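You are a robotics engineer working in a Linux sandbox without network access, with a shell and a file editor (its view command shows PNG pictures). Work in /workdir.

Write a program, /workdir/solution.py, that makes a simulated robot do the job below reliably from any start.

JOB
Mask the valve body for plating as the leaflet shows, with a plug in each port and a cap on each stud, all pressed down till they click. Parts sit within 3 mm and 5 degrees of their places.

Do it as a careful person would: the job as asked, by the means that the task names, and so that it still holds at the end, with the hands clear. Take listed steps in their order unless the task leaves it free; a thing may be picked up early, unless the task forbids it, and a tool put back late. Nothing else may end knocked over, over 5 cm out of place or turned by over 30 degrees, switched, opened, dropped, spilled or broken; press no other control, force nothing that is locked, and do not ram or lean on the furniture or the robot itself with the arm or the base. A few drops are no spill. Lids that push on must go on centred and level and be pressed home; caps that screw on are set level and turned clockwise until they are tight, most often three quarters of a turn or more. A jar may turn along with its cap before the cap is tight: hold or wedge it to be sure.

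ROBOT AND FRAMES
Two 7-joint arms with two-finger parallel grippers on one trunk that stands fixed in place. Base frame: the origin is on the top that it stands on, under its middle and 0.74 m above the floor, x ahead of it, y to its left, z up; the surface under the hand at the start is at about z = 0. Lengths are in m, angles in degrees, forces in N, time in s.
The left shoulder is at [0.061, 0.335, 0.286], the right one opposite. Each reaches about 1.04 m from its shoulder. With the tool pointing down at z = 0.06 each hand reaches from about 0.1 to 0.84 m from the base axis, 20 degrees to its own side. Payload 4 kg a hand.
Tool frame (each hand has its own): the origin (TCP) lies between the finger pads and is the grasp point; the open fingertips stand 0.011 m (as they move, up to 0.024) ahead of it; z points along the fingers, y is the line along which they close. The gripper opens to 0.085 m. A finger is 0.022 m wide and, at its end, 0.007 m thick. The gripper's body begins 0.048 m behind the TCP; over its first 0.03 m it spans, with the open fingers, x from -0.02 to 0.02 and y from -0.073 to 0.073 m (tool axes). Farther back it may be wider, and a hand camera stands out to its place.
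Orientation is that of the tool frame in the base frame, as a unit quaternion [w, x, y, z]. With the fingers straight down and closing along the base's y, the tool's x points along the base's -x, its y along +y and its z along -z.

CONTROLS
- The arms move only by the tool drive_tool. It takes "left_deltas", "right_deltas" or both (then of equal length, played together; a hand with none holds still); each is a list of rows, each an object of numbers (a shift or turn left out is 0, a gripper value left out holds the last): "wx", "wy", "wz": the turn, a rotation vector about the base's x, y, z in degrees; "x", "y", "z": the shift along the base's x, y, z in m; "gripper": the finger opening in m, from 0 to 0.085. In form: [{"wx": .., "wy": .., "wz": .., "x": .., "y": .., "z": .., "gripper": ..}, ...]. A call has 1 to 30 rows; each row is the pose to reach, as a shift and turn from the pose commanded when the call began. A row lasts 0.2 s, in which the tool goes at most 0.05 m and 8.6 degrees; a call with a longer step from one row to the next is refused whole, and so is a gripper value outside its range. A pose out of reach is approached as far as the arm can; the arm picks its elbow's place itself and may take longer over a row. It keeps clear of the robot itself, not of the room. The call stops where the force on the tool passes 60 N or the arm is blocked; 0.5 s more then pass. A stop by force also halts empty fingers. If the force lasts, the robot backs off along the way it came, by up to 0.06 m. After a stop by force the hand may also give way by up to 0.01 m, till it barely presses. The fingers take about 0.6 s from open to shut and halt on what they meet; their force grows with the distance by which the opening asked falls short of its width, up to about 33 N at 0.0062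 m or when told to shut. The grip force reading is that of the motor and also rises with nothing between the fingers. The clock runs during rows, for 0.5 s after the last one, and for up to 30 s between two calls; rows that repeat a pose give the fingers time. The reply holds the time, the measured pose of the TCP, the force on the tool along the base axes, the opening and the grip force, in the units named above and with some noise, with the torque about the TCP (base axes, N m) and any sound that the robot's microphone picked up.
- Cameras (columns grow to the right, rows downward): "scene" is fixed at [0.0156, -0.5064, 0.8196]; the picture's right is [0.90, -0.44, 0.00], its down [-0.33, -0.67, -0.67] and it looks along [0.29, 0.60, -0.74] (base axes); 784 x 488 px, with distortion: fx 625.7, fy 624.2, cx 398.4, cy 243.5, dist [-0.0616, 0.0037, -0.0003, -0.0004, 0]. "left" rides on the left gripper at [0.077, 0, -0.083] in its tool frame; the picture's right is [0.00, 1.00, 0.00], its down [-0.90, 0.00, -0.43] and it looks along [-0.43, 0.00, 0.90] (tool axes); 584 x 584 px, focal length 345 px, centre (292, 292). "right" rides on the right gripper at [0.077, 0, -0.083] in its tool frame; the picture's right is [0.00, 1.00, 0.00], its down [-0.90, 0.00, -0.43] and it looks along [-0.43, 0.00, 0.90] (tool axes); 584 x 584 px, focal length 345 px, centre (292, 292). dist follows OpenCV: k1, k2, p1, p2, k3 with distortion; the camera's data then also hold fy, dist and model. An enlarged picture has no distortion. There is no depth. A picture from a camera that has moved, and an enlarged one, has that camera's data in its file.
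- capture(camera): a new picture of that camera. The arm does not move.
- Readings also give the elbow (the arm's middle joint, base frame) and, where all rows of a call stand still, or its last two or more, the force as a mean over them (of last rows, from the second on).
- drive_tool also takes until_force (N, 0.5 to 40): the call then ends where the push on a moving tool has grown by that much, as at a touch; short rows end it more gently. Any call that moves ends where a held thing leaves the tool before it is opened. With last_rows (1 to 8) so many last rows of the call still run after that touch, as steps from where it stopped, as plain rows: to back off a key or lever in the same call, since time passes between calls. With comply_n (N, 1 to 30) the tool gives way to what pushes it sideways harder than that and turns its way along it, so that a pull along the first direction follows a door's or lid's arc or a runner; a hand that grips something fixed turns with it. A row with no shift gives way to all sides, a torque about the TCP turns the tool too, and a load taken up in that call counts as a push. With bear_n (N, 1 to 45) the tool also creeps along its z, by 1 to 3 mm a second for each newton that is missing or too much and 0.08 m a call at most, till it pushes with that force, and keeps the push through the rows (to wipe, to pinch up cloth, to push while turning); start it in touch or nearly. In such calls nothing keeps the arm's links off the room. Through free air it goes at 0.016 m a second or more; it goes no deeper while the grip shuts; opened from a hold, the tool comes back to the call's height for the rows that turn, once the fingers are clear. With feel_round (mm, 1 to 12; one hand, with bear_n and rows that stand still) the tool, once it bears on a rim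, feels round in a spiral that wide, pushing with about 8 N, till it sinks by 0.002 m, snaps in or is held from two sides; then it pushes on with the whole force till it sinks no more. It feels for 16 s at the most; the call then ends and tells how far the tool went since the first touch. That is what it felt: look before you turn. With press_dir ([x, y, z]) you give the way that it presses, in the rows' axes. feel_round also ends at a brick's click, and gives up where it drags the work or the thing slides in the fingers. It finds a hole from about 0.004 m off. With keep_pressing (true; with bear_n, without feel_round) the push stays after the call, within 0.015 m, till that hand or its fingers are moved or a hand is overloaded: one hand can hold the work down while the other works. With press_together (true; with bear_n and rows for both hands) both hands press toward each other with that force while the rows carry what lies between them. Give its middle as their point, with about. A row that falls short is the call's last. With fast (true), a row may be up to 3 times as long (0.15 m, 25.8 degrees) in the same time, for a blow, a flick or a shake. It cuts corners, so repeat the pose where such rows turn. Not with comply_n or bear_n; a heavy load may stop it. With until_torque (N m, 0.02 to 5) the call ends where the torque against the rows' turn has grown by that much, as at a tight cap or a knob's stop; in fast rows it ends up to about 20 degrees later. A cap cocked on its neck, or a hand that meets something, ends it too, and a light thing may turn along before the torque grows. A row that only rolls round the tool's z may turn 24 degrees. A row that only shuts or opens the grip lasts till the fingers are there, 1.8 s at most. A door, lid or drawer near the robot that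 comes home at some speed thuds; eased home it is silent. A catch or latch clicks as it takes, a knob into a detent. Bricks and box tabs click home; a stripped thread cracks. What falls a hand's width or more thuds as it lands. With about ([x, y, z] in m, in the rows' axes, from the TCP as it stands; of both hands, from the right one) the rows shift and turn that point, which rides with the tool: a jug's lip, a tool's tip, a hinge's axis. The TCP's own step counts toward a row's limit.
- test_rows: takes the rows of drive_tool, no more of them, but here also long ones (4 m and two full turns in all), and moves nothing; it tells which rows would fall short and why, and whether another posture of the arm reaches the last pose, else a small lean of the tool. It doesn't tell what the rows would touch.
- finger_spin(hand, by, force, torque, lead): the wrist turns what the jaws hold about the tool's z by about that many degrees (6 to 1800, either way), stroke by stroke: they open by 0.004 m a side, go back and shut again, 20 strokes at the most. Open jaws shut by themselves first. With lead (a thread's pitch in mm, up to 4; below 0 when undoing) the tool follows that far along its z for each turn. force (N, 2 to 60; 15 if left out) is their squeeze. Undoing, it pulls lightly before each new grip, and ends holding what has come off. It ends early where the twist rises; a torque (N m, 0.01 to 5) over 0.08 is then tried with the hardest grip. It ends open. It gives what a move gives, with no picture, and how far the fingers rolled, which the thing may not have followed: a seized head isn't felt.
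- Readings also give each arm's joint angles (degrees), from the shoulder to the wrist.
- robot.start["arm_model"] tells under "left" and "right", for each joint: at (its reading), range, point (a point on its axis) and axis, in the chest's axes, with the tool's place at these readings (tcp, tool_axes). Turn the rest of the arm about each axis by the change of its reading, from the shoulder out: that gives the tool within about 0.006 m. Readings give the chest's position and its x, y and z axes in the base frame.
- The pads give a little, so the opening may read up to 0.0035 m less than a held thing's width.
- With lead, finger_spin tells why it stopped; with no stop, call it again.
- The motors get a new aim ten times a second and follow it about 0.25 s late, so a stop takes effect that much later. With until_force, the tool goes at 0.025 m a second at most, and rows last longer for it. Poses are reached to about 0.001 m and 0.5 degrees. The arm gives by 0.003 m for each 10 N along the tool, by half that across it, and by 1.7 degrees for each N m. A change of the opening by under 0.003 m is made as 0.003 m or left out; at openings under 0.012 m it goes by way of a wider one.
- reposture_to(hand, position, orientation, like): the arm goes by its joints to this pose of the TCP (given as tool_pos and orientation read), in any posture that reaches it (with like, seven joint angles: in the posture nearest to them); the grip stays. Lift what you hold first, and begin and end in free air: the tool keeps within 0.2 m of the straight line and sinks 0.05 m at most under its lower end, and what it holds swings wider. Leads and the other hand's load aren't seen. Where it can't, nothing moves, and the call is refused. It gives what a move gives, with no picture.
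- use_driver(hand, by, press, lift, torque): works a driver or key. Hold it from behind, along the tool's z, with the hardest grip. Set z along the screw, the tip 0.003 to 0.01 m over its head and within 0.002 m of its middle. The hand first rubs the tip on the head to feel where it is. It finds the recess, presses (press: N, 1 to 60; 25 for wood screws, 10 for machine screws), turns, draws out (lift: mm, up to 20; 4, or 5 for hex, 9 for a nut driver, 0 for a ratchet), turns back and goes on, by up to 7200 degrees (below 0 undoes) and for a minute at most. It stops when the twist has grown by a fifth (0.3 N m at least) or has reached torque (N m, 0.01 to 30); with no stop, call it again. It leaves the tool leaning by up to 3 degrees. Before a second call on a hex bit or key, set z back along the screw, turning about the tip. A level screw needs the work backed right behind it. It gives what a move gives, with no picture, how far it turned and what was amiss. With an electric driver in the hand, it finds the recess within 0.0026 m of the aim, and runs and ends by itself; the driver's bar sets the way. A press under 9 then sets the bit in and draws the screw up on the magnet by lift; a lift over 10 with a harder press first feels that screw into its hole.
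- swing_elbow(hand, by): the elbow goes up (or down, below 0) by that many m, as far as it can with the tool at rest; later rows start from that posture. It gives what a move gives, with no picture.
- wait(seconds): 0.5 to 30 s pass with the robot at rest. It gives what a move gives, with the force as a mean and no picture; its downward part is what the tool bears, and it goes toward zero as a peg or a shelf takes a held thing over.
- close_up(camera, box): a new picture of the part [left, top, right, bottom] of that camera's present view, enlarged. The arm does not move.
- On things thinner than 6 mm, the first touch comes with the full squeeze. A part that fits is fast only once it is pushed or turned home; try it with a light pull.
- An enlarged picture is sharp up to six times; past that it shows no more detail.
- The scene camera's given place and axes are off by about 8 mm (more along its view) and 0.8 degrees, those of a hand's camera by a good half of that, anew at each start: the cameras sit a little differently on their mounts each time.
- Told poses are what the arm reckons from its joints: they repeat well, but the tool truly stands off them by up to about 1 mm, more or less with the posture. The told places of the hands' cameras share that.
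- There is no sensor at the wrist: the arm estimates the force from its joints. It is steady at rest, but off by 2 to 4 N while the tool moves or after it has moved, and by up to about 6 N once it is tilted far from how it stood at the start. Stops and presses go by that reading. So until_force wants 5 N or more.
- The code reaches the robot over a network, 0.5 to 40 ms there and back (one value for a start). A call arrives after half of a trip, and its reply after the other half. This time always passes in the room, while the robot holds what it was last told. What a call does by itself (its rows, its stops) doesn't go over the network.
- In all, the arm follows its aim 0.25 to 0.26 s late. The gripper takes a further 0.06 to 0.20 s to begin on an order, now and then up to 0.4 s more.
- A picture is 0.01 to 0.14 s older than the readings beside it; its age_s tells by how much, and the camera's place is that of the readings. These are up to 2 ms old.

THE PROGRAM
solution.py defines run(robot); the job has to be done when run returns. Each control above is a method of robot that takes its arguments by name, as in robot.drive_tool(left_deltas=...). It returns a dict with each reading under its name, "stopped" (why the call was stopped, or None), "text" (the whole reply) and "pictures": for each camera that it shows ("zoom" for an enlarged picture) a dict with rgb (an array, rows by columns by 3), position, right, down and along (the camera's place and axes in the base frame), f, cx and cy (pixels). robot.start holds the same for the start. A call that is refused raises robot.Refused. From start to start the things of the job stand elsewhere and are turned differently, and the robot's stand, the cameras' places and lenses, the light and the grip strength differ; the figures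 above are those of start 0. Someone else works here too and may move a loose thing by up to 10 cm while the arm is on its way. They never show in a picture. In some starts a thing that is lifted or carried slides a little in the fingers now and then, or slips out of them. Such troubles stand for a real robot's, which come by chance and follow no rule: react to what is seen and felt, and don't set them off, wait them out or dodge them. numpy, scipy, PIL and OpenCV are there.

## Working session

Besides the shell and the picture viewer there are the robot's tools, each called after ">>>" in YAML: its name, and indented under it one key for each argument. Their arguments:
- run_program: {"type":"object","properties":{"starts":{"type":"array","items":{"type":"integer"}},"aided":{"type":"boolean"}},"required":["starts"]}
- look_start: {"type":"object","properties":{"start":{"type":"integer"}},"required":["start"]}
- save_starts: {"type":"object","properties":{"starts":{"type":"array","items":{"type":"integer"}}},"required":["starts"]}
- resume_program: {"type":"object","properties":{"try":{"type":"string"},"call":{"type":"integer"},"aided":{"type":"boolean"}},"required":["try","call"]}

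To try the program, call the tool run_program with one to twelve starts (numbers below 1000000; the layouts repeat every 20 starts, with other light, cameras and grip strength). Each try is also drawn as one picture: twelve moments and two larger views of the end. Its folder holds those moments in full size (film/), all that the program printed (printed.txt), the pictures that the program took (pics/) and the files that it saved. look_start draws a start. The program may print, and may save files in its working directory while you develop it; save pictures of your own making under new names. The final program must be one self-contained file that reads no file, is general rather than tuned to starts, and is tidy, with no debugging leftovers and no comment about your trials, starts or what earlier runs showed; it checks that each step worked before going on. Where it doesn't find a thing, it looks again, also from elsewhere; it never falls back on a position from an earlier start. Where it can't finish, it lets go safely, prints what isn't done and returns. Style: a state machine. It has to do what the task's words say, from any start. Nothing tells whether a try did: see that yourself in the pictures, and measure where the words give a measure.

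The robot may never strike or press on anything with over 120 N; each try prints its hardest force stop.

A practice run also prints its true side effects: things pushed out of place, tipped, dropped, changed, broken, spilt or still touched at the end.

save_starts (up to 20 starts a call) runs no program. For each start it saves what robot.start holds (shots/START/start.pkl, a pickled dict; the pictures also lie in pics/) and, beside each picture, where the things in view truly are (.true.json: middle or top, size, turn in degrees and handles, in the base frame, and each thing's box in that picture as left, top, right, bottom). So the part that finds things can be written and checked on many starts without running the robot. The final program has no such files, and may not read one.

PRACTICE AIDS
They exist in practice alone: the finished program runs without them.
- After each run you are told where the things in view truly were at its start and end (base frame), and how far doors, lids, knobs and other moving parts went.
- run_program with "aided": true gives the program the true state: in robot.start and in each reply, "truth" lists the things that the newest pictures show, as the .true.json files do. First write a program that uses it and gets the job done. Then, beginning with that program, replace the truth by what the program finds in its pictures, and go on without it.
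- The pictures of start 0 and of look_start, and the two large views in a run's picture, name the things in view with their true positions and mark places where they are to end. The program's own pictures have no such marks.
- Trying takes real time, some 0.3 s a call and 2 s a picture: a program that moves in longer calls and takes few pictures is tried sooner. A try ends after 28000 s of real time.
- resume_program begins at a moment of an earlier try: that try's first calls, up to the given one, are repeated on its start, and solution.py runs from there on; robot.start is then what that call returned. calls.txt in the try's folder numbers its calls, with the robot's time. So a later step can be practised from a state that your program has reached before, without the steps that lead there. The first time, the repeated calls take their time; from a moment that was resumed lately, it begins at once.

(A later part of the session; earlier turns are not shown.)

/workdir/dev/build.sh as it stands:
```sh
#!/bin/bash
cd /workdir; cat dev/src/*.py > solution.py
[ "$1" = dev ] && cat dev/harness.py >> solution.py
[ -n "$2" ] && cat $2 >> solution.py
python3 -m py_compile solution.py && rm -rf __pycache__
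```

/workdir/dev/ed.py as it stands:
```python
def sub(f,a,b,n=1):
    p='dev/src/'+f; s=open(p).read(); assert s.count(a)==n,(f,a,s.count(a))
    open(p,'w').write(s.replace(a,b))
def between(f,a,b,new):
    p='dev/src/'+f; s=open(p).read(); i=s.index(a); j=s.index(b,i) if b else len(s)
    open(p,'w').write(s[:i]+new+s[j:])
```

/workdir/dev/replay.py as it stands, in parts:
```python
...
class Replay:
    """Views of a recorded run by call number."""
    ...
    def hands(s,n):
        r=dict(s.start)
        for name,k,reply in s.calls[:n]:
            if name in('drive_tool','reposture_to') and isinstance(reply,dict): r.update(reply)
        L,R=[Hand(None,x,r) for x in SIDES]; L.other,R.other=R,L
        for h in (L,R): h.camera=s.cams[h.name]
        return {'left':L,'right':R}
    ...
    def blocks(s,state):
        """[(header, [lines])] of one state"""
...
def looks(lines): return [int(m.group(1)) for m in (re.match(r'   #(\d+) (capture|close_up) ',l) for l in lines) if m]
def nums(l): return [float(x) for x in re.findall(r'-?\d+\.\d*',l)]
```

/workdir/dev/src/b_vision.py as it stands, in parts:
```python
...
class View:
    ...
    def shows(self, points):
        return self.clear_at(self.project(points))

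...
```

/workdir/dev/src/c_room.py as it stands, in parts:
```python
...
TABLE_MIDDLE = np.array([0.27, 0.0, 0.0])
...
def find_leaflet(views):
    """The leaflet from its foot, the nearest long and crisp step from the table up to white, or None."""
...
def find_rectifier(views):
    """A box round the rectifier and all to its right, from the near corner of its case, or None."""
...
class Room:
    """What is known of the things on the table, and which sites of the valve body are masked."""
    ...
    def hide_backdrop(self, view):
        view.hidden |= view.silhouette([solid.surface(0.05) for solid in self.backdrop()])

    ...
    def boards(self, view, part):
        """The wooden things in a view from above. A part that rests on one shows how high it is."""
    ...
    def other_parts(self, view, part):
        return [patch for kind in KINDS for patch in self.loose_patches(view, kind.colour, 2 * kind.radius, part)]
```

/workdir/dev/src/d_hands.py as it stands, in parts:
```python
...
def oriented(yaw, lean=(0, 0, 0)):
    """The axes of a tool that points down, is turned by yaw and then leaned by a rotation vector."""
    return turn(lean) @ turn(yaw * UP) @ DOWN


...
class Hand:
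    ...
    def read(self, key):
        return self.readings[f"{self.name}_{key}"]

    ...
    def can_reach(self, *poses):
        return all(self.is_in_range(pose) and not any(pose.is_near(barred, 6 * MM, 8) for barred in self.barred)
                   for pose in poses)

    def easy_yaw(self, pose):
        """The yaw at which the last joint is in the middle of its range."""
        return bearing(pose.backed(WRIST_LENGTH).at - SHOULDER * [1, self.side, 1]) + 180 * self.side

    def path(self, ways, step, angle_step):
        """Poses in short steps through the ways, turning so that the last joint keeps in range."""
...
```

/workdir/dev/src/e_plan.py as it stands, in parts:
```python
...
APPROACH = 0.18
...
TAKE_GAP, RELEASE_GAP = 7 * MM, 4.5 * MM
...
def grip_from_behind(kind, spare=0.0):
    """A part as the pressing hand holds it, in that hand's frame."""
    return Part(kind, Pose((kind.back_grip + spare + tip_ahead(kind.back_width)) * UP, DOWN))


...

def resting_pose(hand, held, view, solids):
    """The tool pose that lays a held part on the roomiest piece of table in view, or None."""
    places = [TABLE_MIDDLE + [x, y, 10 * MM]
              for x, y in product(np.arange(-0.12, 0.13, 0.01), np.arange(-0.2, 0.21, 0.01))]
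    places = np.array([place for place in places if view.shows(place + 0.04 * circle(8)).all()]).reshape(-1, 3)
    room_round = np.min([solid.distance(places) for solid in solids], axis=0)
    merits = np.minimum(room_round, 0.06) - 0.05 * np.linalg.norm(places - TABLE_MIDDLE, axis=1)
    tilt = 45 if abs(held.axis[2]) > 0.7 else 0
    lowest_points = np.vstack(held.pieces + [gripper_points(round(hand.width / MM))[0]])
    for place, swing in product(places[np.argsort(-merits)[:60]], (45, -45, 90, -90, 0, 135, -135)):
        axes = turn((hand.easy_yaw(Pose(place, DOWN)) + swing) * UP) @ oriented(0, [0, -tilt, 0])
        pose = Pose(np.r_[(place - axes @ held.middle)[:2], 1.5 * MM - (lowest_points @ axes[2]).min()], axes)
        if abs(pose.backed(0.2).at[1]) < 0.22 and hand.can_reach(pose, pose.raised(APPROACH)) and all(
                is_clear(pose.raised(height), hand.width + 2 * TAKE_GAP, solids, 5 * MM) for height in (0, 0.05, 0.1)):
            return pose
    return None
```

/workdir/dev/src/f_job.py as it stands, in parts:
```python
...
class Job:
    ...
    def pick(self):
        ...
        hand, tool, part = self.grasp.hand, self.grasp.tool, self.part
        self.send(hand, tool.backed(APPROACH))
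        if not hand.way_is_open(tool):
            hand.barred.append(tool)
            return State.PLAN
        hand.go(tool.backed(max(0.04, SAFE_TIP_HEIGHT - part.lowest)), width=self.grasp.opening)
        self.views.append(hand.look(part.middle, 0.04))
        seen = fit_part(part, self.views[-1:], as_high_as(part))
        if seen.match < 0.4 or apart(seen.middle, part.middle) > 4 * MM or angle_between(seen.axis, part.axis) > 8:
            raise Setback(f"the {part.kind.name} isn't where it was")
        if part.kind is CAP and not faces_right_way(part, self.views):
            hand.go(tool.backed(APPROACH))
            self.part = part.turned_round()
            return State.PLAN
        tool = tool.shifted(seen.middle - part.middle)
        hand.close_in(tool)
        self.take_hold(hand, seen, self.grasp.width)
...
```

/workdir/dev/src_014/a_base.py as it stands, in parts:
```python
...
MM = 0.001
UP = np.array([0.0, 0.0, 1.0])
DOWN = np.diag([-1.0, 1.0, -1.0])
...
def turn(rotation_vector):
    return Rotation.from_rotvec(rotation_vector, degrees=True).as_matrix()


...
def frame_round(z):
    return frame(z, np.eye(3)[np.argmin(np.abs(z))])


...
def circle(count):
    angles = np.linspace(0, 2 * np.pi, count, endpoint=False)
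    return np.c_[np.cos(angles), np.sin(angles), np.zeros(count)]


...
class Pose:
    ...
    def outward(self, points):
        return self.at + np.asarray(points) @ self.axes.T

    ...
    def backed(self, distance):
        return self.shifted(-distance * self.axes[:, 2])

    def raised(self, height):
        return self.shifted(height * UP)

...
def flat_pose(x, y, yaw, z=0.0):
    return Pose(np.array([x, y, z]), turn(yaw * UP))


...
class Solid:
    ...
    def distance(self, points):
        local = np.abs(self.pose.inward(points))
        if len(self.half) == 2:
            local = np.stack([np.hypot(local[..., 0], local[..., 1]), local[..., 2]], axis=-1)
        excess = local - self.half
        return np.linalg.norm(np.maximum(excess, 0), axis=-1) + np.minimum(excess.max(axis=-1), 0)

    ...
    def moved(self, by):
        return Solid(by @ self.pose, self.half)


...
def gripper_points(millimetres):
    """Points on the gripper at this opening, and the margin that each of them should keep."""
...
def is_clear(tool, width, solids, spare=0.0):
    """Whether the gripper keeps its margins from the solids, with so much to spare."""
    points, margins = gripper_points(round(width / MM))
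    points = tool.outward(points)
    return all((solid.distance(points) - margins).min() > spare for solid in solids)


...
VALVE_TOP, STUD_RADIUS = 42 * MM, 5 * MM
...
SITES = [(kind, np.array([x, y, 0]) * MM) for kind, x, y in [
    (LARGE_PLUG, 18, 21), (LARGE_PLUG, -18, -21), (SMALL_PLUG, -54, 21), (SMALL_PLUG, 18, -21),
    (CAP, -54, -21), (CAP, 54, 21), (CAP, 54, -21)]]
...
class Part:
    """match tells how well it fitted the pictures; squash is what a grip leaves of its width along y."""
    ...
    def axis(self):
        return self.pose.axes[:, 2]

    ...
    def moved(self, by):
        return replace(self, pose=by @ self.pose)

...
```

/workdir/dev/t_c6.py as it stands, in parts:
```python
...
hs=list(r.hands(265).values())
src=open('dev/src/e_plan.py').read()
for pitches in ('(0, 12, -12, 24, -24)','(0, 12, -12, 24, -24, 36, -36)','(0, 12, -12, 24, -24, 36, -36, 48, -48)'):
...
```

```bash
cd /workdir && python3 - <<'EOF'
import sys; sys.path.insert(0,'dev')
from ed import *
sub('f_job.py','if seen.match < 0.4 or','if seen.match < 0.25 or')
between('e_plan.py','def resting_pose(',None,'''def resting_pose(hand, held, view, solids):
    """The tool pose that lays a held part on the roomiest piece of table in view, or None."""
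    places = [TABLE_MIDDLE + [x, y, 10 * MM]
              for x, y in product(np.arange(-0.15, 0.13, 0.015), np.arange(-0.24, 0.25, 0.015))]
    places = np.array([place for place in places if view.shows(place + 0.04 * circle(8)).all()]).reshape(-1, 3)
    room_round = np.min([solid.distance(places) for solid in solids], axis=0)
    merits = np.minimum(room_round, 0.06) - 0.05 * np.linalg.norm(places - TABLE_MIDDLE, axis=1)
    tilt = 45 if abs(held.axis[2]) > 0.7 else 0
    lowest_points = np.vstack(held.pieces + [gripper_points(round(hand.width / MM))[0]])
    for place, swing in product(places[np.argsort(-merits)[:np.sum(merits > 0.02)]], (45, -45, 90, -90, 0, 135, -135)):
        axes = turn((hand.easy_yaw(Pose(place, DOWN)) + swing) * UP) @ oriented(0, [0, -tilt, 0])
        pose = Pose(np.r_[(place - axes @ held.middle)[:2], 1.5 * MM - (lowest_points @ axes[2]).min()], axes)
        if abs(pose.backed(0.2).at[1]) < 0.25 and hand.can_reach(pose, pose.raised(APPROACH)) and all(
                is_clear(pose.raised(height), hand.width + 2 * TAKE_GAP, solids, 5 * MM) for height in (0, 0.05, 0.1)):
            return pose
    return None
''')
EOF
cat > dev/t_rest.py <<'EOF'
exec(open('dev/capset.py').read().split('def episodes')[0])
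import glob
for run in sorted(glob.glob('runs/015_*')):
    r=Replay(run); room=Room(); views=[r.view(n) for n in looks(r.blocks('SURVEY')[0][1])]
    room.leaflet=find_leaflet(views); room.rectifier=find_rectifier(views)
    v=nums([l for l in r.log if l.startswith('VALVE')][0]); room.valve=flat_pose(v[0]*MM,v[1]*MM,v[3],VALVE_TOP)
    for head,lines in r.blocks('PUT_DOWN'):
        ns=looks(lines)
        if not ns: continue
        site=int(head.split()[3]); room.filled=set(range(site)); kind=SITES[site][0]
        view=r.view(ns[0]); room.hide_backdrop(view); hand=r.hands(ns[0])[head.split()[4]]; out=[]
        for held in (grip_from_behind(kind),Part(kind,Pose(np.array([-.015,0,.018]),frame_round([1,0,0])))):
            part=held.moved(hand.pose); t=time.time()
            solids=room.solids()+room.boards(view,part)+room.other_parts(view,part)
            p=resting_pose(hand,held,view,solids)
            out.append('None' if p is None else '%s room %.0f %.1fs'%(p.outward(held.middle)[:2],min(s.distance(p.outward(held.middle)) for s in solids)*1e3,time.time()-t))
        print(run[5:],ns[0],hand.name,out,flush=True)
EOF
python3 dev/t_rest.py
```

```text
015_start16 364 right ['[0.14 0.  ] room 76 0.2s', '[0.16 0.  ] room 67 0.1s']
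015_start16 477 left ['[0.14 0.  ] room 60 0.3s', '[ 0.16 -0.01] room 62 0.1s']
015_start17 175 left ['[0.34 0.  ] room 65 0.2s', '[ 0.28 -0.04] room 70 0.1s']
015_start17 462 right ['[ 0.28 -0.04] room 71 0.1s', '[ 0.28 -0.04] room 71 0.1s']
015_start17 668 left ['[ 0.25 -0.03] room 63 0.1s', '[ 0.25 -0.03] room 63 0.1s']
015_start18 71 right ['[0.18 0.11] room 64 0.1s', '[ 0.39 -0.03] room 64 0.1s']
015_start18 133 left ['[ 0.39 -0.03] room 63 0.1s', '[ 0.39 -0.03] room 63 0.1s']
015_start18 556 right ['[ 0.27 -0.03] room 62 0.1s', '[ 0.27 -0.03] room 62 0.1s']
015_start19 123 right ['[0.14 0.03] room 66 0.1s', '[ 0.24 -0.09] room 58 0.1s']
015_start19 332 right ['[0.14 0.03] room 66 0.1s', '[ 0.24 -0.09] room 58 0.1s']
015_start2 167 left ['[ 0.36 -0.07] room 61 0.2s', '[ 0.31 -0.04] room 68 0.1s']
015_start2 266 right ['[ 0.31 -0.04] room 68 0.2s', '[ 0.31 -0.04] room 68 0.1s']
015_start2 462 left ['[ 0.36 -0.07] room 61 0.2s', '[ 0.31 -0.04] room 68 0.1s']
015_start2 596 left ['[ 0.36 -0.07] room 60 0.2s', '[ 0.31 -0.04] room 68 0.1s']
015_start2 675 right ['[ 0.3  -0.04] room 56 0.3s', '[ 0.31 -0.04] room 68 0.1s']
015_start6 71 right ['[0.21 0.17] room 55 0.4s', '[ 0.37 -0.1 ] room 63 0.1s']
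015_start6 111 left ['[ 0.36 -0.1 ] room 61 0.1s', '[ 0.36 -0.1 ] room 61 0.1s']
015_start7 148 left ['[ 0.14 -0.04] room 57 0.2s', '[ 0.15 -0.06] room 68 0.1s']
015_start7 210 right ['[0.21 0.15] room 60 0.1s', '[0.31 0.15] room 62 0.1s']
015_start7 398 left ['[ 0.14 -0.04] room 84 0.2s', '[ 0.15 -0.06] room 69 0.1s']
015_start8 187 left ['[ 0.18 -0.24] room 63 0.3s', '[ 0.18 -0.06] room 61 0.1s']
015_start8 530 left ['[ 0.14 -0.01] room 87 0.5s', '[0.24 0.08] room 62 0.1s']
015_start8 601 right ['[0.24 0.08] room 62 0.1s', '[0.24 0.08] room 62 0.1s']
015_start8 644 left ['[ 0.14 -0.01] room 87 0.3s', '[0.24 0.08] room 62 0.1s']
015_start9 142 left ['[ 0.22 -0.03] room 58 0.1s', '[ 0.34 -0.03] room 64 0.1s']
015_start9 224 left ['[ 0.22 -0.03] room 58 0.1s', '[ 0.34 -0.03] room 64 0.1s']
015_start9 254 left ['[ 0.22 -0.03] room 58 0.1s', '[ 0.34 -0.03] room 64 0.1s']
015_start9 256 left ['[ 0.22 -0.03] room 58 0.1s', '[ 0.34 -0.03] room 64 0.1s']
015_start9 258 left ['[ 0.22 -0.03] room 58 0.1s', '[ 0.34 -0.03] room 64 0.1s']
015_start9 260 left ['[ 0.22 -0.03] room 58 0.1s', '[ 0.34 -0.03] room 64 0.1s']
015_start9 616 right ['[ 0.25 -0.03] room 57 0.1s', '[ 0.34 -0.03] room 64 0.1s']
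015_start9 689 right ['[ 0.31 -0.21] room 65 0.2s', '[ 0.34 -0.03] room 64 0.1s']
015_start9 770 left ['[ 0.34 -0.04] room 66 0.1s', '[ 0.34 -0.03] room 64 0.1s']
```

```bash
cd /workdir && dev/build.sh dev && cp -r dev/src dev/src_016 && tail -3 solution.py
```

```text
        pickle.dump({h.name: (h.camera.white, h.camera.offset.at, h.camera.offset.axes) for h in job.hands}, open('cams.pkl', 'wb'))
        if job.room.valve is not None: P('VALVE', _pose(job.room.valve), 'filled', job.room.filled)
        P('real %.0f cpu %.0f' % (time.time() - T0, time.process_time()))
```

>>> run_program:
  starts: [40,41,50,51,52,54,55,56,42,46,53,57]

```text
start 40: the program ran to its end; ended at 680 s after 385 calls; force stops 0; side effects: none; picture: runs/016_start40/film.png
truly, at the start (base frame, m): valve body middle [0.173, -0.079, 0.032], turned 45.0 degrees; large masking plug middle [0.331, -0.006, 0.01], turned 162.0 degrees; large masking plug middle [0.186, 0.174, 0.01], turned 136.0 degrees; small masking plug middle [0.304, 0.165, 0.008], turned 20.0 degrees; small masking plug middle [0.414, -0.064, 0.008], turned 3.0 degrees; masking cap middle [0.217, 0.039, 0.009], turned 64.0 degrees; masking cap middle [0.342, -0.066, 0.009], turned 144.0 degrees; masking cap middle [0.271, 0.032, 0.009], turned 127.0 degrees; masking leaflet middle [0.573, -0.095, 0.133], turned -96.0 degrees; thumb nut middle [0.367, 0.306, 0.026], turned -90.0 degrees; cap board middle [0.28, -0.22, 0.012], turned -90.0 degrees; thumb nut middle [0.305, 0.306, 0.026], turned -90.0 degrees; plug holder middle [0.295, 0.1, 0.011], turned -90.0 degrees; rod cap middle [0.367, 0.362, 0.028], turned -90.0 degrees; thumb nut middle [0.243, 0.306, 0.026], turned -90.0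 degrees; contact disc middle [0.305, 0.362, 0.022], turned -90.0 degrees
truly, at the end (base frame, m): valve body middle [0.173, -0.079, 0.032], turned 45.0 degrees; large masking plug middle [0.171, -0.051, 0.049], turned -16.0 degrees; large masking plug middle [0.175, -0.106, 0.049], turned -156.0 degrees; small masking plug middle [0.201, -0.081, 0.049], turned -69.0 degrees; small masking plug middle [0.12, -0.102, 0.049], turned -79.0 degrees; masking cap middle [0.15, -0.132, 0.056], turned -12.0 degrees; masking cap middle [0.226, -0.055, 0.056], turned -69.0 degrees; masking cap middle [0.196, -0.026, 0.056], turned 148.0 degrees; plug holder middle [0.295, 0.1, 0.011], turned -90.0 degrees; cap board middle [0.28, -0.22, 0.012], turned -90.0 degrees; barrel gear wheel middle [0.29, 0.64, 0.065], turned -90.0 degrees; punched panel middle [0.264, 0.81, 0.053], turned -90.0 degrees; spacer middle [0.243, 0.474, 0.026], turned -90.0 degrees; punched panel middle [0.298, 0.81, 0.053], turned -90.0 degrees; contact rod middle [0.367, 0.474, 0.074], turned -90.0 degrees; punched panel middle [0.332, 0.81, 0.053], turned -90.0 degrees
The valve body is masked.

start 41: the program ran to its end; ended at 747 s after 418 calls; force stops 0; side effects: none; picture: runs/016_start41/film.png
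truly, at the start (base frame, m): valve body middle [0.26, -0.01, 0.032], turned -90.0 degrees; large masking plug middle [0.137, -0.009, 0.01], turned -43.0 degrees; large masking plug middle [0.164, 0.221, 0.01], turned -57.0 degrees; small masking plug middle [0.11, 0.073, 0.009], turned 124.0 degrees; small masking plug middle [0.174, -0.058, 0.008], turned 60.0 degrees; masking cap middle [0.278, -0.158, 0.009], turned 153.0 degrees; masking cap middle [0.183, -0.201, 0.009], turned 134.0 degrees; masking cap middle [0.331, 0.045, 0.009], turned -120.0 degrees; plug holder middle [0.295, 0.15, 0.011], turned -90.0 degrees; masking leaflet middle [0.566, -0.081, 0.133], turned -91.0 degrees; thumb nut middle [0.367, 0.356, 0.026], turned -90.0 degrees; thumb nut middle [0.305, 0.356, 0.026], turned -90.0 degrees; cap board middle [0.375, -0.189, 0.012], turned -90.0 degrees; rod cap middle [0.367, 0.412, 0.028], turned -90.0 degrees; thumb nut middle [0.243, 0.356, 0.026], turned -90.0 degrees; contact disc middle [0.305, 0.412, 0.022], turned -90.0 degrees
truly, at the end (base frame, m): valve body middle [0.26, -0.01, 0.032], turned -90.0 degrees; large masking plug middle [0.281, -0.028, 0.049], turned -128.0 degrees; large masking plug middle [0.239, 0.008, 0.049], turned -104.0 degrees; small masking plug middle [0.239, -0.028, 0.049], turned -58.0 degrees; small masking plug middle [0.281, 0.044, 0.049], turned -61.0 degrees; masking cap middle [0.281, -0.064, 0.056], turned -121.0 degrees; masking cap middle [0.239, -0.064, 0.056], turned 157.0 degrees; masking cap middle [0.239, 0.044, 0.056], turned -56.0 degrees; cap board middle [0.375, -0.189, 0.012], turned -90.0 degrees; spacer middle [0.243, 0.524, 0.026], turned -90.0 degrees; barrel gear wheel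 middle [0.29, 0.69, 0.065], turned -90.0 degrees; contact rod middle [0.367, 0.524, 0.074], turned -90.0 degrees; plug holder middle [0.295, 0.15, 0.011], turned -90.0 degrees; contact disc middle [0.305, 0.524, 0.022], turned -90.0 degrees; spacer middle [0.243, 0.468, 0.026], turned -90.0 degrees; masking leaflet middle [0.566, -0.081, 0.133], turned -91.0 degrees
The valve body is masked.

start 50: the program ran to its end; ended at 769 s after 440 calls; force stops 0; side effects: none; picture: runs/016_start50/film.png
truly, at the start (base frame, m): valve body middle [0.214, 0.047, 0.032], turned 175.0 degrees; large masking plug middle [0.407, 0.182, 0.01], turned -124.0 degrees; large masking plug middle [0.2, 0.163, 0.01], turned -85.0 degrees; small masking plug middle [0.195, 0.329, 0.008], turned -78.0 degrees; small masking plug middle [0.308, 0.179, 0.008], turned 4.0 degrees; masking cap middle [0.275, -0.14, 0.009], turned -112.0 degrees; masking cap middle [0.187, -0.038, 0.009], turned -168.0 degrees; masking cap middle [0.331, 0.002, 0.009], turned -21.0 degrees; thumb nut middle [0.367, 0.456, 0.026], turned -90.0 degrees; rod cap middle [0.367, 0.512, 0.028], turned -90.0 degrees; thumb nut middle [0.305, 0.456, 0.026], turned -90.0 degrees; contact disc middle [0.305, 0.512, 0.022], turned -90.0 degrees; contact rod middle [0.367, 0.624, 0.074], turned -90.0 degrees; bearing bush middle [0.367, 0.568, 0.017], turned -90.0 degrees; thumb nut middle [0.243, 0.456, 0.026], turned -90.0 degrees; parts board middle [0.305, 0.54, 0.013], turned -90.0 degrees
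truly, at the end (base frame, m): valve body middle [0.214, 0.047, 0.032], turned 175.0 degrees; large masking plug middle [0.234, 0.066, 0.049], turned -58.0 degrees; large masking plug middle [0.194, 0.028, 0.049], turned -43.0 degrees; small masking plug middle [0.198, 0.069, 0.049], turned -145.0 degrees; small masking plug middle [0.266, 0.021, 0.049], turned -110.0 degrees; masking cap middle [0.158, 0.031, 0.056], turned -88.0 degrees; masking cap middle [0.27, 0.063, 0.056], turned -79.0 degrees; masking cap middle [0.162, 0.073, 0.056], turned 56.0 degrees; cap board middle [0.28, -0.07, 0.012], turned -90.0 degrees; plug holder middle [0.295, 0.25, 0.011], turned -90.0 degrees; masking leaflet middle [0.555, 0.118, 0.133], turned -93.0 degrees
PICK: the right hand didn't get hold of the cap
The valve body is masked.

start 51: the program ran to its end; ended at 727 s after 423 calls; force stops 0; side effects: none; picture: runs/016_start51/film.png
truly, at the start (base frame, m): valve body middle [0.286, -0.063, 0.032], turned -176.0 degrees; large masking plug middle [0.321, 0.024, 0.01], turned -108.0 degrees; large masking plug middle [0.362, -0.15, 0.01], turned -20.0 degrees; small masking plug middle [0.268, 0.188, 0.008], turned -176.0 degrees; small masking plug middle [0.337, 0.198, 0.008], turned 36.0 degrees; masking cap middle [0.161, -0.284, 0.009], turned -129.0 degrees; masking cap middle [0.41, -0.058, 0.009], turned -119.0 degrees; masking cap middle [0.156, -0.169, 0.009], turned -32.0 degrees; plug holder middle [0.295, 0.1, 0.011], turned -90.0 degrees; masking leaflet middle [0.557, -0.054, 0.133], turned -88.0 degrees; red plug middle [0.37, -0.453, 0.007], turned 90.0 degrees; cap board middle [0.28, -0.22, 0.012], turned -90.0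 degrees; thumb nut middle [0.367, 0.306, 0.026], turned -90.0 degrees; thumb nut middle [0.305, 0.306, 0.026], turned -90.0 degrees; thumb nut middle [0.243, 0.306, 0.026], turned -90.0 degrees; rod cap middle [0.367, 0.362, 0.028], turned -90.0 degrees
truly, at the end (base frame, m): valve body middle [0.286, -0.063, 0.032], turned -176.0 degrees; large masking plug middle [0.27, -0.086, 0.049], turned 118.0 degrees; large masking plug middle [0.302, -0.041, 0.049], turned 150.0 degrees; small masking plug middle [0.341, -0.08, 0.049], turned -122.0 degrees; small masking plug middle [0.266, -0.044, 0.049], turned 64.0 degrees; masking cap middle [0.231, -0.046, 0.056], turned 65.0 degrees; masking cap middle [0.338, -0.038, 0.056], turned 113.0 degrees; masking cap middle [0.234, -0.088, 0.056], turned 106.0 degrees; plug holder middle [0.295, 0.1, 0.011], turned -90.0 degrees; cap board middle [0.28, -0.22, 0.012], turned -90.0 degrees; barrel gear wheel middle [0.29, 0.64, 0.065], turned -90.0 degrees; contact rod middle [0.367, 0.474, 0.074], turned -90.0 degrees; masking leaflet middle [0.557, -0.054, 0.133], turned -88.0 degrees; bearing bush middle [0.367, 0.418, 0.017], turned -90.0 degrees; parts board middle [0.305, 0.39, 0.013], turned -90.0 degrees; thumb nut middle [0.243, 0.306, 0.026], turned -90.0 degrees
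The valve body is masked.

start 52: the program ran to its end; ended at 900 s after 524 calls; force stops 0; side effects: none; picture: runs/016_start52/film.png
truly, at the start (base frame, m): valve body middle [0.19, -0.083, 0.032], turned -2.0 degrees; large masking plug middle [0.358, -0.178, 0.01], turned 21.0 degrees; large masking plug middle [0.009, 0.101, 0.01], turned -39.0 degrees; small masking plug middle [0.301, -0.048, 0.008], turned 128.0 degrees; small masking plug middle [0.301, -0.003, 0.009], turned -115.0 degrees; masking cap middle [0.333, -0.107, 0.009], turned 80.0 degrees; masking cap middle [0.299, -0.156, 0.009], turned 12.0 degrees; masking cap middle [0.113, -0.208, 0.009], turned -121.0 degrees; plug holder middle [0.245, 0.1, 0.011], turned -90.0 degrees; masking leaflet middle [0.531, -0.08, 0.133], turned -98.0 degrees; red plug middle [0.32, -0.453, 0.007], turned 90.0 degrees; thumb nut middle [0.317, 0.306, 0.026], turned -90.0 degrees; thumb nut middle [0.255, 0.306, 0.026], turned -90.0 degrees; rod cap middle [0.317, 0.362, 0.028], turned -90.0 degrees; thumb nut middle [0.193, 0.306, 0.026], turned -90.0 degrees; orange plug middle [0.24, -0.483, 0.007], turned 90.0 degrees
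truly, at the end (base frame, m): valve body middle [0.19, -0.083, 0.032], turned -2.0 degrees; large masking plug middle [0.209, -0.063, 0.049], turned 125.0 degrees; large masking plug middle [0.171, -0.104, 0.049], turned -2.0 degrees; small masking plug middle [0.137, -0.06, 0.049], turned -61.0 degrees; small masking plug middle [0.207, -0.105, 0.049], turned -141.0 degrees; masking cap middle [0.245, -0.064, 0.056], turned 141.0 degrees; masking cap middle [0.136, -0.102, 0.056], turned -67.0 degrees; masking cap middle [0.243, -0.106, 0.056], turned -30.0 degrees; cap board middle [0.23, -0.22, 0.012], turned -90.0 degrees; barrel gear wheel middle [0.24, 0.64, 0.065], turned -90.0 degrees; plug holder middle [0.245, 0.1, 0.011], turned -90.0 degrees; contact rod middle [0.317, 0.474, 0.074], turned -90.0 degrees; masking leaflet middle [0.531, -0.08, 0.133], turned -98.0 degrees; spacer middle [0.193, 0.474, 0.026], turned -90.0 degrees; contact disc middle [0.255, 0.474, 0.022], turned -90.0 degrees; spacer middle [0.193, 0.418, 0.026], turned -90.0 degrees
PICK: the left hand didn't get through: stopped in row 3 (left hand): the held thing left the tool; the commanded pose is now the measured one
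HAND_OVER: the cap can't be made out in the fingers
The valve body is masked.

start 54: the program ran to its end; ended at 778 s after 442 calls; force stops 0; side effects: none; picture: runs/016_start54/film.png
truly, at the start (base frame, m): valve body middle [0.326, -0.023, 0.032], turned -20.0 degrees; large masking plug middle [0.083, -0.051, 0.01], turned -133.0 degrees; large masking plug middle [0.335, 0.144, 0.01], turned -145.0 degrees; small masking plug middle [0.418, -0.173, 0.009], turned -40.0 degrees; small masking plug middle [0.273, 0.179, 0.008], turned -86.0 degrees; masking cap middle [0.367, -0.27, 0.009], turned -4.0 degrees; masking cap middle [0.19, -0.074, 0.009], turned 150.0 degrees; masking leaflet middle [0.579, -0.107, 0.133], turned -95.0 degrees; cap board middle [0.28, -0.22, 0.012], turned -90.0 degrees; thumb nut middle [0.367, 0.306, 0.026], turned -90.0 degrees; thumb nut middle [0.305, 0.306, 0.026], turned -90.0 degrees; plug holder middle [0.295, 0.1, 0.011], turned -90.0 degrees; rod cap middle [0.367, 0.362, 0.028], turned -90.0 degrees; thumb nut middle [0.243, 0.306, 0.026], turned -90.0 degrees; contact disc middle [0.305, 0.362, 0.022], turned -90.0 degrees; red plug middle [0.37, -0.453, 0.007], turned 90.0 degrees
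truly, at the end (base frame, m): valve body middle [0.326, -0.023, 0.032], turned -20.0 degrees; large masking plug middle [0.302, -0.036, 0.049], turned 157.0 degrees; large masking plug middle [0.35, -0.009, 0.049], turned -70.0 degrees; small masking plug middle [0.283, 0.016, 0.049], turned -124.0 degrees; small masking plug middle [0.336, -0.049, 0.049], turned 29.0 degrees; masking cap middle [0.384, -0.022, 0.056], turned -95.0 degrees; masking cap middle [0.37, -0.061, 0.056], turned 46.0 degrees; masking cap middle [0.268, -0.024, 0.056], turned 95.0 degrees; masking leaflet middle [0.579, -0.107, 0.133], turned -95.0 degrees; plug holder middle [0.295, 0.1, 0.011], turned -90.0 degrees; cap board middle [0.28, -0.22, 0.012], turned -90.0 degrees; orange plug middle [0.29, -0.483, 0.007], turned 90.0 degrees; black plug middle [0.21, -0.433, 0.007], turned 90.0 degrees; red plug middle [0.37, -0.453, 0.007], turned 90.0 degrees; thumb nut middle [0.367, 0.306, 0.026], turned -90.0 degrees
The valve body is masked.

start 55: the program ran to its end; ended at 824 s after 426 calls; force stops 0; side effects: none; picture: runs/016_start55/film.png
truly, at the start (base frame, m): valve body middle [0.204, -0.072, 0.032], turned 110.0 degrees; large masking plug middle [0.345, -0.09, 0.01], turned -146.0 degrees; large masking plug middle [0.407, -0.185, 0.01], turned -105.0 degrees; small masking plug middle [0.327, -0.145, 0.008], turned 149.0 degrees; small masking plug middle [0.296, 0.187, 0.008], turned -65.0 degrees; masking cap middle [0.15, -0.219, 0.009], turned 115.0 degrees; masking cap middle [0.348, 0.01, 0.009], turned 30.0 degrees; masking cap middle [0.387, 0.045, 0.009], turned -163.0 degrees; masking leaflet middle [0.577, -0.038, 0.133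], turned -81.0 degrees; thumb nut middle [0.367, 0.306, 0.026], turned -90.0 degrees; plug holder middle [0.295, 0.1, 0.011], turned -90.0 degrees; thumb nut middle [0.305, 0.306, 0.026], turned -90.0 degrees; rod cap middle [0.367, 0.362, 0.028], turned -90.0 degrees; cap board middle [0.28, -0.22, 0.012], turned -90.0 degrees; thumb nut middle [0.243, 0.306, 0.026], turned -90.0 degrees; contact disc middle [0.305, 0.362, 0.022], turned -90.0 degrees
truly, at the end (base frame, m): valve body middle [0.204, -0.072, 0.032], turned 110.0 degrees; large masking plug middle [0.178, -0.062, 0.049], turned -110.0 degrees; large masking plug middle [0.23, -0.081, 0.049], turned 97.0 degrees; small masking plug middle [0.386, -0.42, 0.008], turned 176.0 degrees; small masking plug middle [0.203, -0.13, 0.049], turned -176.0 degrees; masking cap middle [0.15, -0.219, 0.009], turned 115.0 degrees; masking cap middle [0.348, 0.01, 0.009], turned 30.0 degrees; masking cap middle [0.387, 0.045, 0.009], turned -163.0 degrees; cap board middle [0.28, -0.22, 0.012], turned -90.0 degrees; barrel gear wheel middle [0.29, 0.64, 0.065], turned -90.0 degrees; red plug middle [0.37, -0.453, 0.007], turned 90.0 degrees; black plug middle [0.21, -0.433, 0.007], turned 90.0 degrees; orange plug middle [0.29, -0.483, 0.007], turned 90.0 degrees; spacer middle [0.243, 0.474, 0.026], turned -90.0 degrees; contact rod middle [0.367, 0.474, 0.074], turned -90.0 degrees; contact disc middle [0.305, 0.474, 0.022], turned -90.0 degrees
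HAND_OVER: the right hand was stopped: stopped (right hand): the held thing left the tool; the commanded pose is now the measured one
Not done: small plug, cap, cap, cap.

start 56: the program ran to its end; ended at 1109 s after 598 calls; force stops 0; side effects: none; picture: runs/016_start56/film.png
truly, at the start (base frame, m): valve body middle [0.273, 0.01, 0.032], turned -88.0 degrees; large masking plug middle [0.146, -0.116, 0.01], turned 170.0 degrees; small masking plug middle [0.356, 0.026, 0.009], turned -55.0 degrees; small masking plug middle [0.13, 0.171, 0.008], turned -115.0 degrees; masking cap middle [0.251, -0.166, 0.009], turned 38.0 degrees; masking cap middle [0.377, -0.087, 0.009], turned 156.0 degrees; masking cap middle [0.147, 0.092, 0.009], turned -39.0 degrees; thumb nut middle [0.367, 0.406, 0.026], turned -90.0 degrees; rod cap middle [0.367, 0.462, 0.028], turned -90.0 degrees; masking leaflet middle [0.549, 0.008, 0.133], turned -81.0 degrees; thumb nut middle [0.305, 0.406, 0.026], turned -90.0 degrees; contact rod middle [0.367, 0.574, 0.074], turned -90.0 degrees; bearing bush middle [0.367, 0.518, 0.017], turned -90.0 degrees; contact disc middle [0.305, 0.462, 0.022], turned -90.0 degrees; parts board middle [0.305, 0.49, 0.013], turned -90.0 degrees; contact disc middle [0.305, 0.518, 0.022], turned -90.0 degrees
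truly, at the end (base frame, m): valve body middle [0.274, 0.01, 0.032], turned -88.0 degrees; large masking plug middle [0.295, -0.008, 0.049], turned 34.0 degrees; large masking plug middle [0.252, 0.027, 0.049], turned -100.0 degrees; small masking plug middle [0.293, 0.064, 0.049], turned 3.0 degrees; small masking plug middle [0.253, -0.009, 0.049], turned -24.0 degrees; masking cap middle [0.254, -0.045, 0.056], turned -153.0 degrees; masking cap middle [0.251, 0.063, 0.056], turned -101.0 degrees; masking cap middle [0.296, -0.044, 0.056], turned -60.0 degrees; cap board middle [0.28, -0.12, 0.012], turned -90.0 degrees; masking leaflet middle [0.549, 0.008, 0.133], turned -81.0 degrees; plug holder middle [0.295, 0.2, 0.011], turned -90.0 degrees; black plug middle [0.21, -0.333, 0.007], turned 90.0 degrees; orange plug middle [0.29, -0.383, 0.007], turned 90.0 degrees; red plug middle [0.37, -0.353, 0.007], turned 90.0 degrees
HAND_OVER: the right hand didn't get hold of the cap
RECOVER: the right hand didn't get through: stopped in row 3 (right hand): the held thing left the tool; the commanded pose is now the measured one
PUT_DOWN: the left hand was stopped: stopped (left hand): the held thing left the tool; the commanded pose is now the measured one
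HAND_OVER: the left hand was stopped: stopped (left hand): the held thing left the tool; the commanded pose is now the measured one
The valve body is masked.

start 42: the program ran to its end; ended at 943 s after 509 calls; force stops 0; side effects: none; picture: runs/016_start42/film.png
truly, at the start (base frame, m): valve body middle [0.237, -0.123, 0.032], turned -52.0 degrees; large masking plug middle [0.053, -0.142, 0.01], turned -145.0 degrees; large masking plug middle [0.068, 0.135, 0.01], turned -170.0 degrees; small masking plug middle [0.244, 0.114, 0.009], turned -61.0 degrees; small masking plug middle [0.313, 0.154, 0.009], turned -122.0 degrees; masking cap middle [0.347, -0.277, 0.009], turned 22.0 degrees; masking cap middle [0.126, -0.124, 0.009], turned -75.0 degrees; masking cap middle [0.264, -0.327, 0.009], turned -107.0 degrees; thumb nut middle [0.317, 0.256, 0.026], turned -90.0 degrees; masking leaflet middle [0.514, -0.09, 0.133], turned -99.0 degrees; rod cap middle [0.317, 0.312, 0.028], turned -90.0 degrees; thumb nut middle [0.255, 0.256, 0.026], turned -90.0 degrees; contact disc middle [0.255, 0.312, 0.022], turned -90.0 degrees; plug holder middle [0.245, 0.05, 0.011], turned -90.0 degrees; bearing bush middle [0.317, 0.368, 0.017], turned -90.0 degrees; contact rod middle [0.317, 0.424, 0.074], turned -90.0 degrees
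truly, at the end (base frame, m): valve body middle [0.237, -0.123, 0.032], turned -52.0 degrees; large masking plug middle [0.264, -0.125, 0.049], turned 80.0 degrees; large masking plug middle [0.209, -0.122, 0.049], turned 158.0 degrees; small masking plug middle [0.221, -0.068, 0.049], turned 16.0 degrees; small masking plug middle [0.231, -0.15, 0.049], turned 166.0 degrees; masking cap middle [0.286, -0.153, 0.056], turned 45.0 degrees; masking cap middle [0.187, -0.093, 0.056], turned 73.0 degrees; masking cap middle [0.253, -0.179, 0.056], turned -161.0 degrees; cap board middle [0.23, -0.27, 0.012], turned -90.0 degrees; punched panel middle [0.18, 0.76, 0.053], turned -90.0 degrees; punched panel middle [0.214, 0.76, 0.053], turned -90.0 degrees; punched panel middle [0.248, 0.76, 0.053], turned -90.0 degrees; barrel gear wheel middle [0.24, 0.59, 0.065], turned -90.0 degrees; masking leaflet middle [0.514, -0.09, 0.133], turned -99.0 degrees; plug holder middle [0.245, 0.05, 0.011], turned -90.0 degrees; panel holder middle [0.265, 0.76, 0.016], turned -90.0 degrees
PICK: the right hand didn't get hold of the large plug
The valve body is masked.

start 46: the program ran to its end; ended at 928 s after 503 calls; force stops 0; side effects: none; picture: runs/016_start46/film.png
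truly, at the start (base frame, m): valve body middle [0.287, 0.094, 0.032], turned -143.0 degrees; large masking plug middle [0.067, 0.228, 0.01], turned -66.0 degrees; large masking plug middle [0.202, 0.348, 0.01], turned 134.0 degrees; small masking plug middle [0.334, -0.044, 0.008], turned 65.0 degrees; masking cap middle [0.1, -0.103, 0.009], turned -81.0 degrees; masking cap middle [0.154, 0.043, 0.009], turned 95.0 degrees; masking cap middle [0.138, -0.143, 0.009], turned -133.0 degrees; thumb nut middle [0.317, 0.456, 0.026], turned -90.0 degrees; rod cap middle [0.317, 0.512, 0.028], turned -90.0 degrees; contact rod middle [0.317, 0.624, 0.074], turned -90.0 degrees; bearing bush middle [0.317, 0.568, 0.017], turned -90.0 degrees; thumb nut middle [0.255, 0.456, 0.026], turned -90.0 degrees; contact disc middle [0.255, 0.512, 0.022], turned -90.0 degrees; contact disc middle [0.255, 0.568, 0.022], turned -90.0 degrees; masking leaflet middle [0.501, 0.173, 0.133], turned -94.0 degrees; parts board middle [0.255, 0.54, 0.013], turned -90.0 degrees
truly, at the end (base frame, m): valve body middle [0.287, 0.094, 0.032], turned -143.0 degrees; large masking plug middle [0.285, 0.067, 0.049], turned 11.0 degrees; large masking plug middle [0.288, 0.122, 0.049], turned -176.0 degrees; small masking plug middle [0.26, 0.1, 0.049], turned -81.0 degrees; small masking plug middle [0.342, 0.11, 0.049], turned -89.0 degrees; masking cap middle [0.256, 0.045, 0.056], turned 136.0 degrees; masking cap middle [0.317, 0.144, 0.056], turned 154.0 degrees; masking cap middle [0.231, 0.079, 0.056], turned 75.0 degrees; cap board middle [0.23, -0.07, 0.012], turned -90.0 degrees; spacer middle [0.193, 0.624, 0.026], turned -90.0 degrees; plug holder middle [0.245, 0.25, 0.011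], turned -90.0 degrees; masking leaflet middle [0.501, 0.173, 0.133], turned -94.0 degrees; parts board middle [0.255, 0.54, 0.013], turned -90.0 degrees; bearing bush middle [0.317, 0.568, 0.017], turned -90.0 degrees; barrel gear wheel middle [0.24, 0.79, 0.065], turned -90.0 degrees; rod cap middle [0.317, 0.512, 0.028], turned -90.0 degrees
PICK: the left hand didn't get hold of the cap
The valve body is masked.

start 53: the program ran to its end; ended at 1004 s after 549 calls; force stops 0; side effects: none; picture: runs/016_start53/film.png
truly, at the start (base frame, m): valve body middle [0.159, -0.003, 0.032], turned 151.0 degrees; large masking plug middle [0.286, 0.057, 0.01], turned -59.0 degrees; large masking plug middle [0.349, -0.036, 0.01], turned 126.0 degrees; small masking plug middle [0.136, 0.252, 0.009], turned -179.0 degrees; small masking plug middle [0.245, 0.246, 0.009], turned -92.0 degrees; masking cap middle [0.132, -0.153, 0.009], turned 132.0 degrees; masking cap middle [0.303, -0.043, 0.009], turned -46.0 degrees; masking cap middle [0.352, -0.18, 0.009], turned 61.0 degrees; masking leaflet middle [0.51, -0.065, 0.133], turned -83.0 degrees; thumb nut middle [0.317, 0.356, 0.026], turned -90.0 degrees; cap board middle [0.23, -0.17, 0.012], turned -90.0 degrees; plug holder middle [0.245, 0.15, 0.011], turned -90.0 degrees; thumb nut middle [0.255, 0.356, 0.026], turned -90.0 degrees; rod cap middle [0.317, 0.412, 0.028], turned -90.0 degrees; contact disc middle [0.255, 0.412, 0.022], turned -90.0 degrees; thumb nut middle [0.193, 0.356, 0.026], turned -90.0 degrees
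truly, at the end (base frame, m): valve body middle [0.159, -0.003, 0.032], turned 151.0 degrees; large masking plug middle [0.133, -0.013, 0.049], turned 101.0 degrees; large masking plug middle [0.185, 0.007, 0.049], turned 117.0 degrees; small masking plug middle [0.197, -0.047, 0.049], turned 70.0 degrees; small masking plug middle [0.154, 0.024, 0.049], turned -144.0 degrees; masking cap middle [0.299, 0.015, 0.008], turned 82.0 degrees; masking cap middle [0.217, -0.011, 0.056], turned -89.0 degrees; masking cap middle [0.352, -0.18, 0.009], turned 61.0 degrees; masking leaflet middle [0.51, -0.065, 0.133], turned -83.0 degrees; plug holder middle [0.245, 0.15, 0.011], turned -90.0 degrees; cap board middle [0.23, -0.17, 0.012], turned -90.0 degrees; orange plug middle [0.24, -0.433, 0.007], turned 90.0 degrees; black plug middle [0.16, -0.383, 0.007], turned 90.0 degrees; red plug middle [0.32, -0.403, 0.007], turned 90.0 degrees; thumb nut middle [0.317, 0.356, 0.026], turned -90.0 degrees; thumb nut middle [0.255, 0.356, 0.026], turned -90.0 degrees
Not done: cap, cap.

start 57: the program ran to its end; ended at 1399 s after 805 calls; force stops 0; side effects: none; picture: runs/016_start57/film.png
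truly, at the start (base frame, m): valve body middle [0.229, -0.295, 0.032], turned -180.0 degrees; large masking plug middle [0.227, 0.273, 0.01], turned -124.0 degrees; large masking plug middle [0.125, 0.004, 0.01], turned -122.0 degrees; small masking plug middle [0.18, 0.078, 0.008], turned -40.0 degrees; small masking plug middle [0.209, 0.014, 0.008], turned -4.0 degrees; masking cap middle [0.276, 0.04, 0.009], turned -31.0 degrees; masking cap middle [0.342, -0.212, 0.009], turned 165.0 degrees; masking cap middle [0.2, -0.024, 0.009], turned 24.0 degrees; masking leaflet middle [0.518, 0.056, 0.133], turned -100.0 degrees; red plug middle [0.32, -0.403, 0.007], turned 90.0 degrees; orange plug middle [0.24, -0.433, 0.007], turned 90.0 degrees; black plug middle [0.16, -0.383, 0.007], turned 90.0 degrees; cap board middle [0.23, -0.17, 0.012], turned -90.0 degrees
truly, at the end (base frame, m): valve body middle [0.229, -0.295, 0.032], turned -180.0 degrees; large masking plug middle [0.247, -0.274, 0.049], turned 147.0 degrees; large masking plug middle [0.211, -0.316, 0.049], turned -61.0 degrees; small masking plug middle [0.211, -0.274, 0.049], turned -117.0 degrees; small masking plug middle [0.283, -0.316, 0.049], turned 79.0 degrees; masking cap middle [0.276, 0.04, 0.009], turned -31.0 degrees; masking cap middle [0.283, -0.274, 0.056], turned 119.0 degrees; masking cap middle [0.064, 0.029, 0.008], turned 117.0 degrees; cap board middle [0.23, -0.17, 0.012], turned -90.0 degrees; contact rod middle [0.317, 0.524, 0.074], turned -90.0 degrees; barrel gear wheel middle [0.24, 0.69, 0.065], turned -90.0 degrees; spacer middle [0.193, 0.524, 0.026], turned -90.0 degrees; masking leaflet middle [0.518, 0.056, 0.133], turned -100.0 degrees; plug holder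 middle [0.245, 0.15, 0.011], turned -90.0 degrees; contact disc middle [0.255, 0.524, 0.022], turned -90.0 degrees; spacer middle [0.193, 0.468, 0.026], turned -90.0 degrees
ALIGN: the left hand can't set the cap in
ALIGN: the left hand can't set the cap in
ALIGN: the left hand can't set the cap in
HAND_OVER: the cap can't be made out in the fingers
ALIGN: the left hand can't set the cap in
ALIGN: the left hand can't set the cap in
ALIGN: the left hand can't set the cap in
ALIGN: the left hand can't set the cap in
ALIGN: the left hand can't set the cap in
HAND_OVER: the right hand was stopped: stopped (right hand): the held thing left the tool; the commanded pose is now the measured one
Not done: cap, cap.
```

```bash
cd /workdir; f=runs/016_start53/log.txt; n=$(grep -n "^== CHOOSE site 4" $f | head -1 | cut -d: -f1); tail -n +$n $f | grep -v "^   #\|fit_part\|search_valve\|CHOOSE\|faces_right" | cut -c1-170 | head -70
```

```text
== INSPECT site 4 left call 269 real 616
   find_part cap m0.99 mid [303.99 -43.85   8.78] axis [-0.69  0.72 -0.02] low 0.0 (0.4s)
== PLAN site 4 left call 274 real 623
   best_grasp left cost 0.0 w17 open29 lean 0 mid [-12.     0.    18.15] axis [-1.   -0.    0.02] (0.1s)
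== PICK site 4 left call 274 real 623
== HAND_OVER site 4 left call 285 real 642
   measure_held HELD front [ 2.53 -0.4  16.01] axis [-1.   -0.01 -0.01] m0.87 (0.1s)
   measure_held HELD front [-0.34  0.15 40.26] axis [-0.02 -0.01 -1.  ] m0.69 (0.1s)
== ALIGN site 4 right call 305 real 688
   fit_valve [159.05  -3.73  40.92] yaw 151.6 [1.   1.   0.88 1.  ] (0.1s)
   measure_held HELD front [-1.43 -0.31 40.37] axis [ 0.02  0.   -1.  ] m1.00 (0.0s)
   seat [216.1  -10.65  81.31] yaw 176.5
== PRESS site 4 right call 310 real 705
== CHECK site 4 right call 317 real 729
   fit_valve [158.59  -3.37  40.92] yaw 151.7 [1.   1.   0.96 1.  ] (0.1s)
   covered (0, 0.99) (0.0s)
   covered (1, 0.98) (0.0s)
   covered (2, 0.97) (0.0s)
   covered (3, 0.99) (0.0s)
   covered (4, 0.94) (0.0s)
== INSPECT site 5 right call 318 real 730
   find_part cap m1.00 mid [ 131.59 -151.69    8.52] axis [ 0.68 -0.73 -0.  ] low 0.0 (0.5s)
== PLAN site 5 right call 323 real 740
   best_grasp left cost 8.5 w17 open29 lean 0 mid [-12.     0.    18.41] axis [-1. -0.  0.] (4.0s)
== PICK site 5 right call 323 real 744
== PUT_DOWN site 5 left call 337 real 781
== INSPECT site 5 left call 346 real 813
   find_part cap m1.00 mid [301.51  21.25   8.53] axis [-0.99  0.14 -0.  ] low 0.0 (0.5s)
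== PLAN site 5 left call 351 real 820
   best_grasp left cost 8.0 w17 open29 lean 0 mid [-12.    0.   18.4] axis [-1.  0.  0.] (6.7s)
== PICK site 5 left call 351 real 827
== PUT_DOWN site 5 left call 360 real 850
== INSPECT site 5 left call 368 real 872
   find_part cap m1.00 mid [300.35  14.26   8.53] axis [-0.99  0.13 -0.  ] low 0.0 (0.5s)
== PLAN site 5 left call 373 real 879
   best_grasp left cost 8.0 w17 open29 lean 0 mid [-12.    0.   18.4] axis [-1.  0.  0.] (6.5s)
== PICK site 5 left call 373 real 886
== PUT_DOWN site 5 left call 382 real 905
== INSPECT site 5 left call 390 real 925
   find_part cap m1.00 mid [302.09  13.65   8.63] axis [-0.99  0.13 -0.01] low 0.0 (0.5s)
== PLAN site 5 left call 395 real 933
   best_grasp left cost 8.0 w17 open29 lean 0 mid [-12.    0.   18.3] axis [-1.    0.    0.01] (7.4s)
== PICK site 5 left call 395 real 941
== PUT_DOWN site 5 left call 404 real 960
== INSPECT site 5 left call 412 real 979
   find_part cap m1.00 mid [299.35  14.47   8.5 ] axis [-0.99  0.14  0.  ] low 0.0 (0.5s)
== PLAN site 5 left call 417 real 987
   best_grasp left cost 8.0 w17 open29 lean 0 mid [-12.    -0.    18.43] axis [-1.  0. -0.] (7.7s)
== PICK site 5 left call 417 real 995
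== PUT_DOWN site 5 left call 426 real 1013
== INSPECT site 5 left call 434 real 1030
   find_part cap m1.00 mid [299.95  14.88   8.51] axis [-0.99  0.14 -0.  ] low 0.0 (0.5s)
== PLAN site 5 left call 439 real 1037
   best_grasp left cost 8.0 w17 open29 lean 0 mid [-12.    -0.    18.42] axis [-1. -0.  0.] (7.1s)
== PICK site 5 left call 439 real 1044
== PUT_DOWN site 5 left call 448 real 1059
== INSPECT site 5 left call 456 real 1075
   find_part cap m1.00 mid [299.86  14.74   8.56] axis [-0.99  0.13 -0.  ] low 0.0 (0.5s)
== PLAN site 5 left call 461 real 1082
   best_grasp left cost 8.0 w17 open29 lean 0 mid [-12.     0.    18.38] axis [-1.  0.  0.] (7.2s)
== PICK site 5 left call 461 real 1089
== PUT_DOWN site 5 left call 470 real 1106
== INSPECT site 5 left call 478 real 1122
   find_part cap m1.00 mid [301.03  13.28   8.52] axis [-0.99  0.15 -0.  ] low 0.0 (0.5s)
== PLAN site 5 left call 483 real 1129
   best_grasp left cost 8.0 w17 open29 lean 0 mid [-12.     0.    18.41] axis [-1.  0.  0.] (6.7s)
== PICK site 5 left call 483 real 1136
== PUT_DOWN site 5 left call 493 real 1152
== INSPECT site 5 left call 501 real 1168
   find_part cap m1.00 mid [299.18  15.07   8.51] axis [-0.99  0.13  0.  ] low 0.0 (0.5s)
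```

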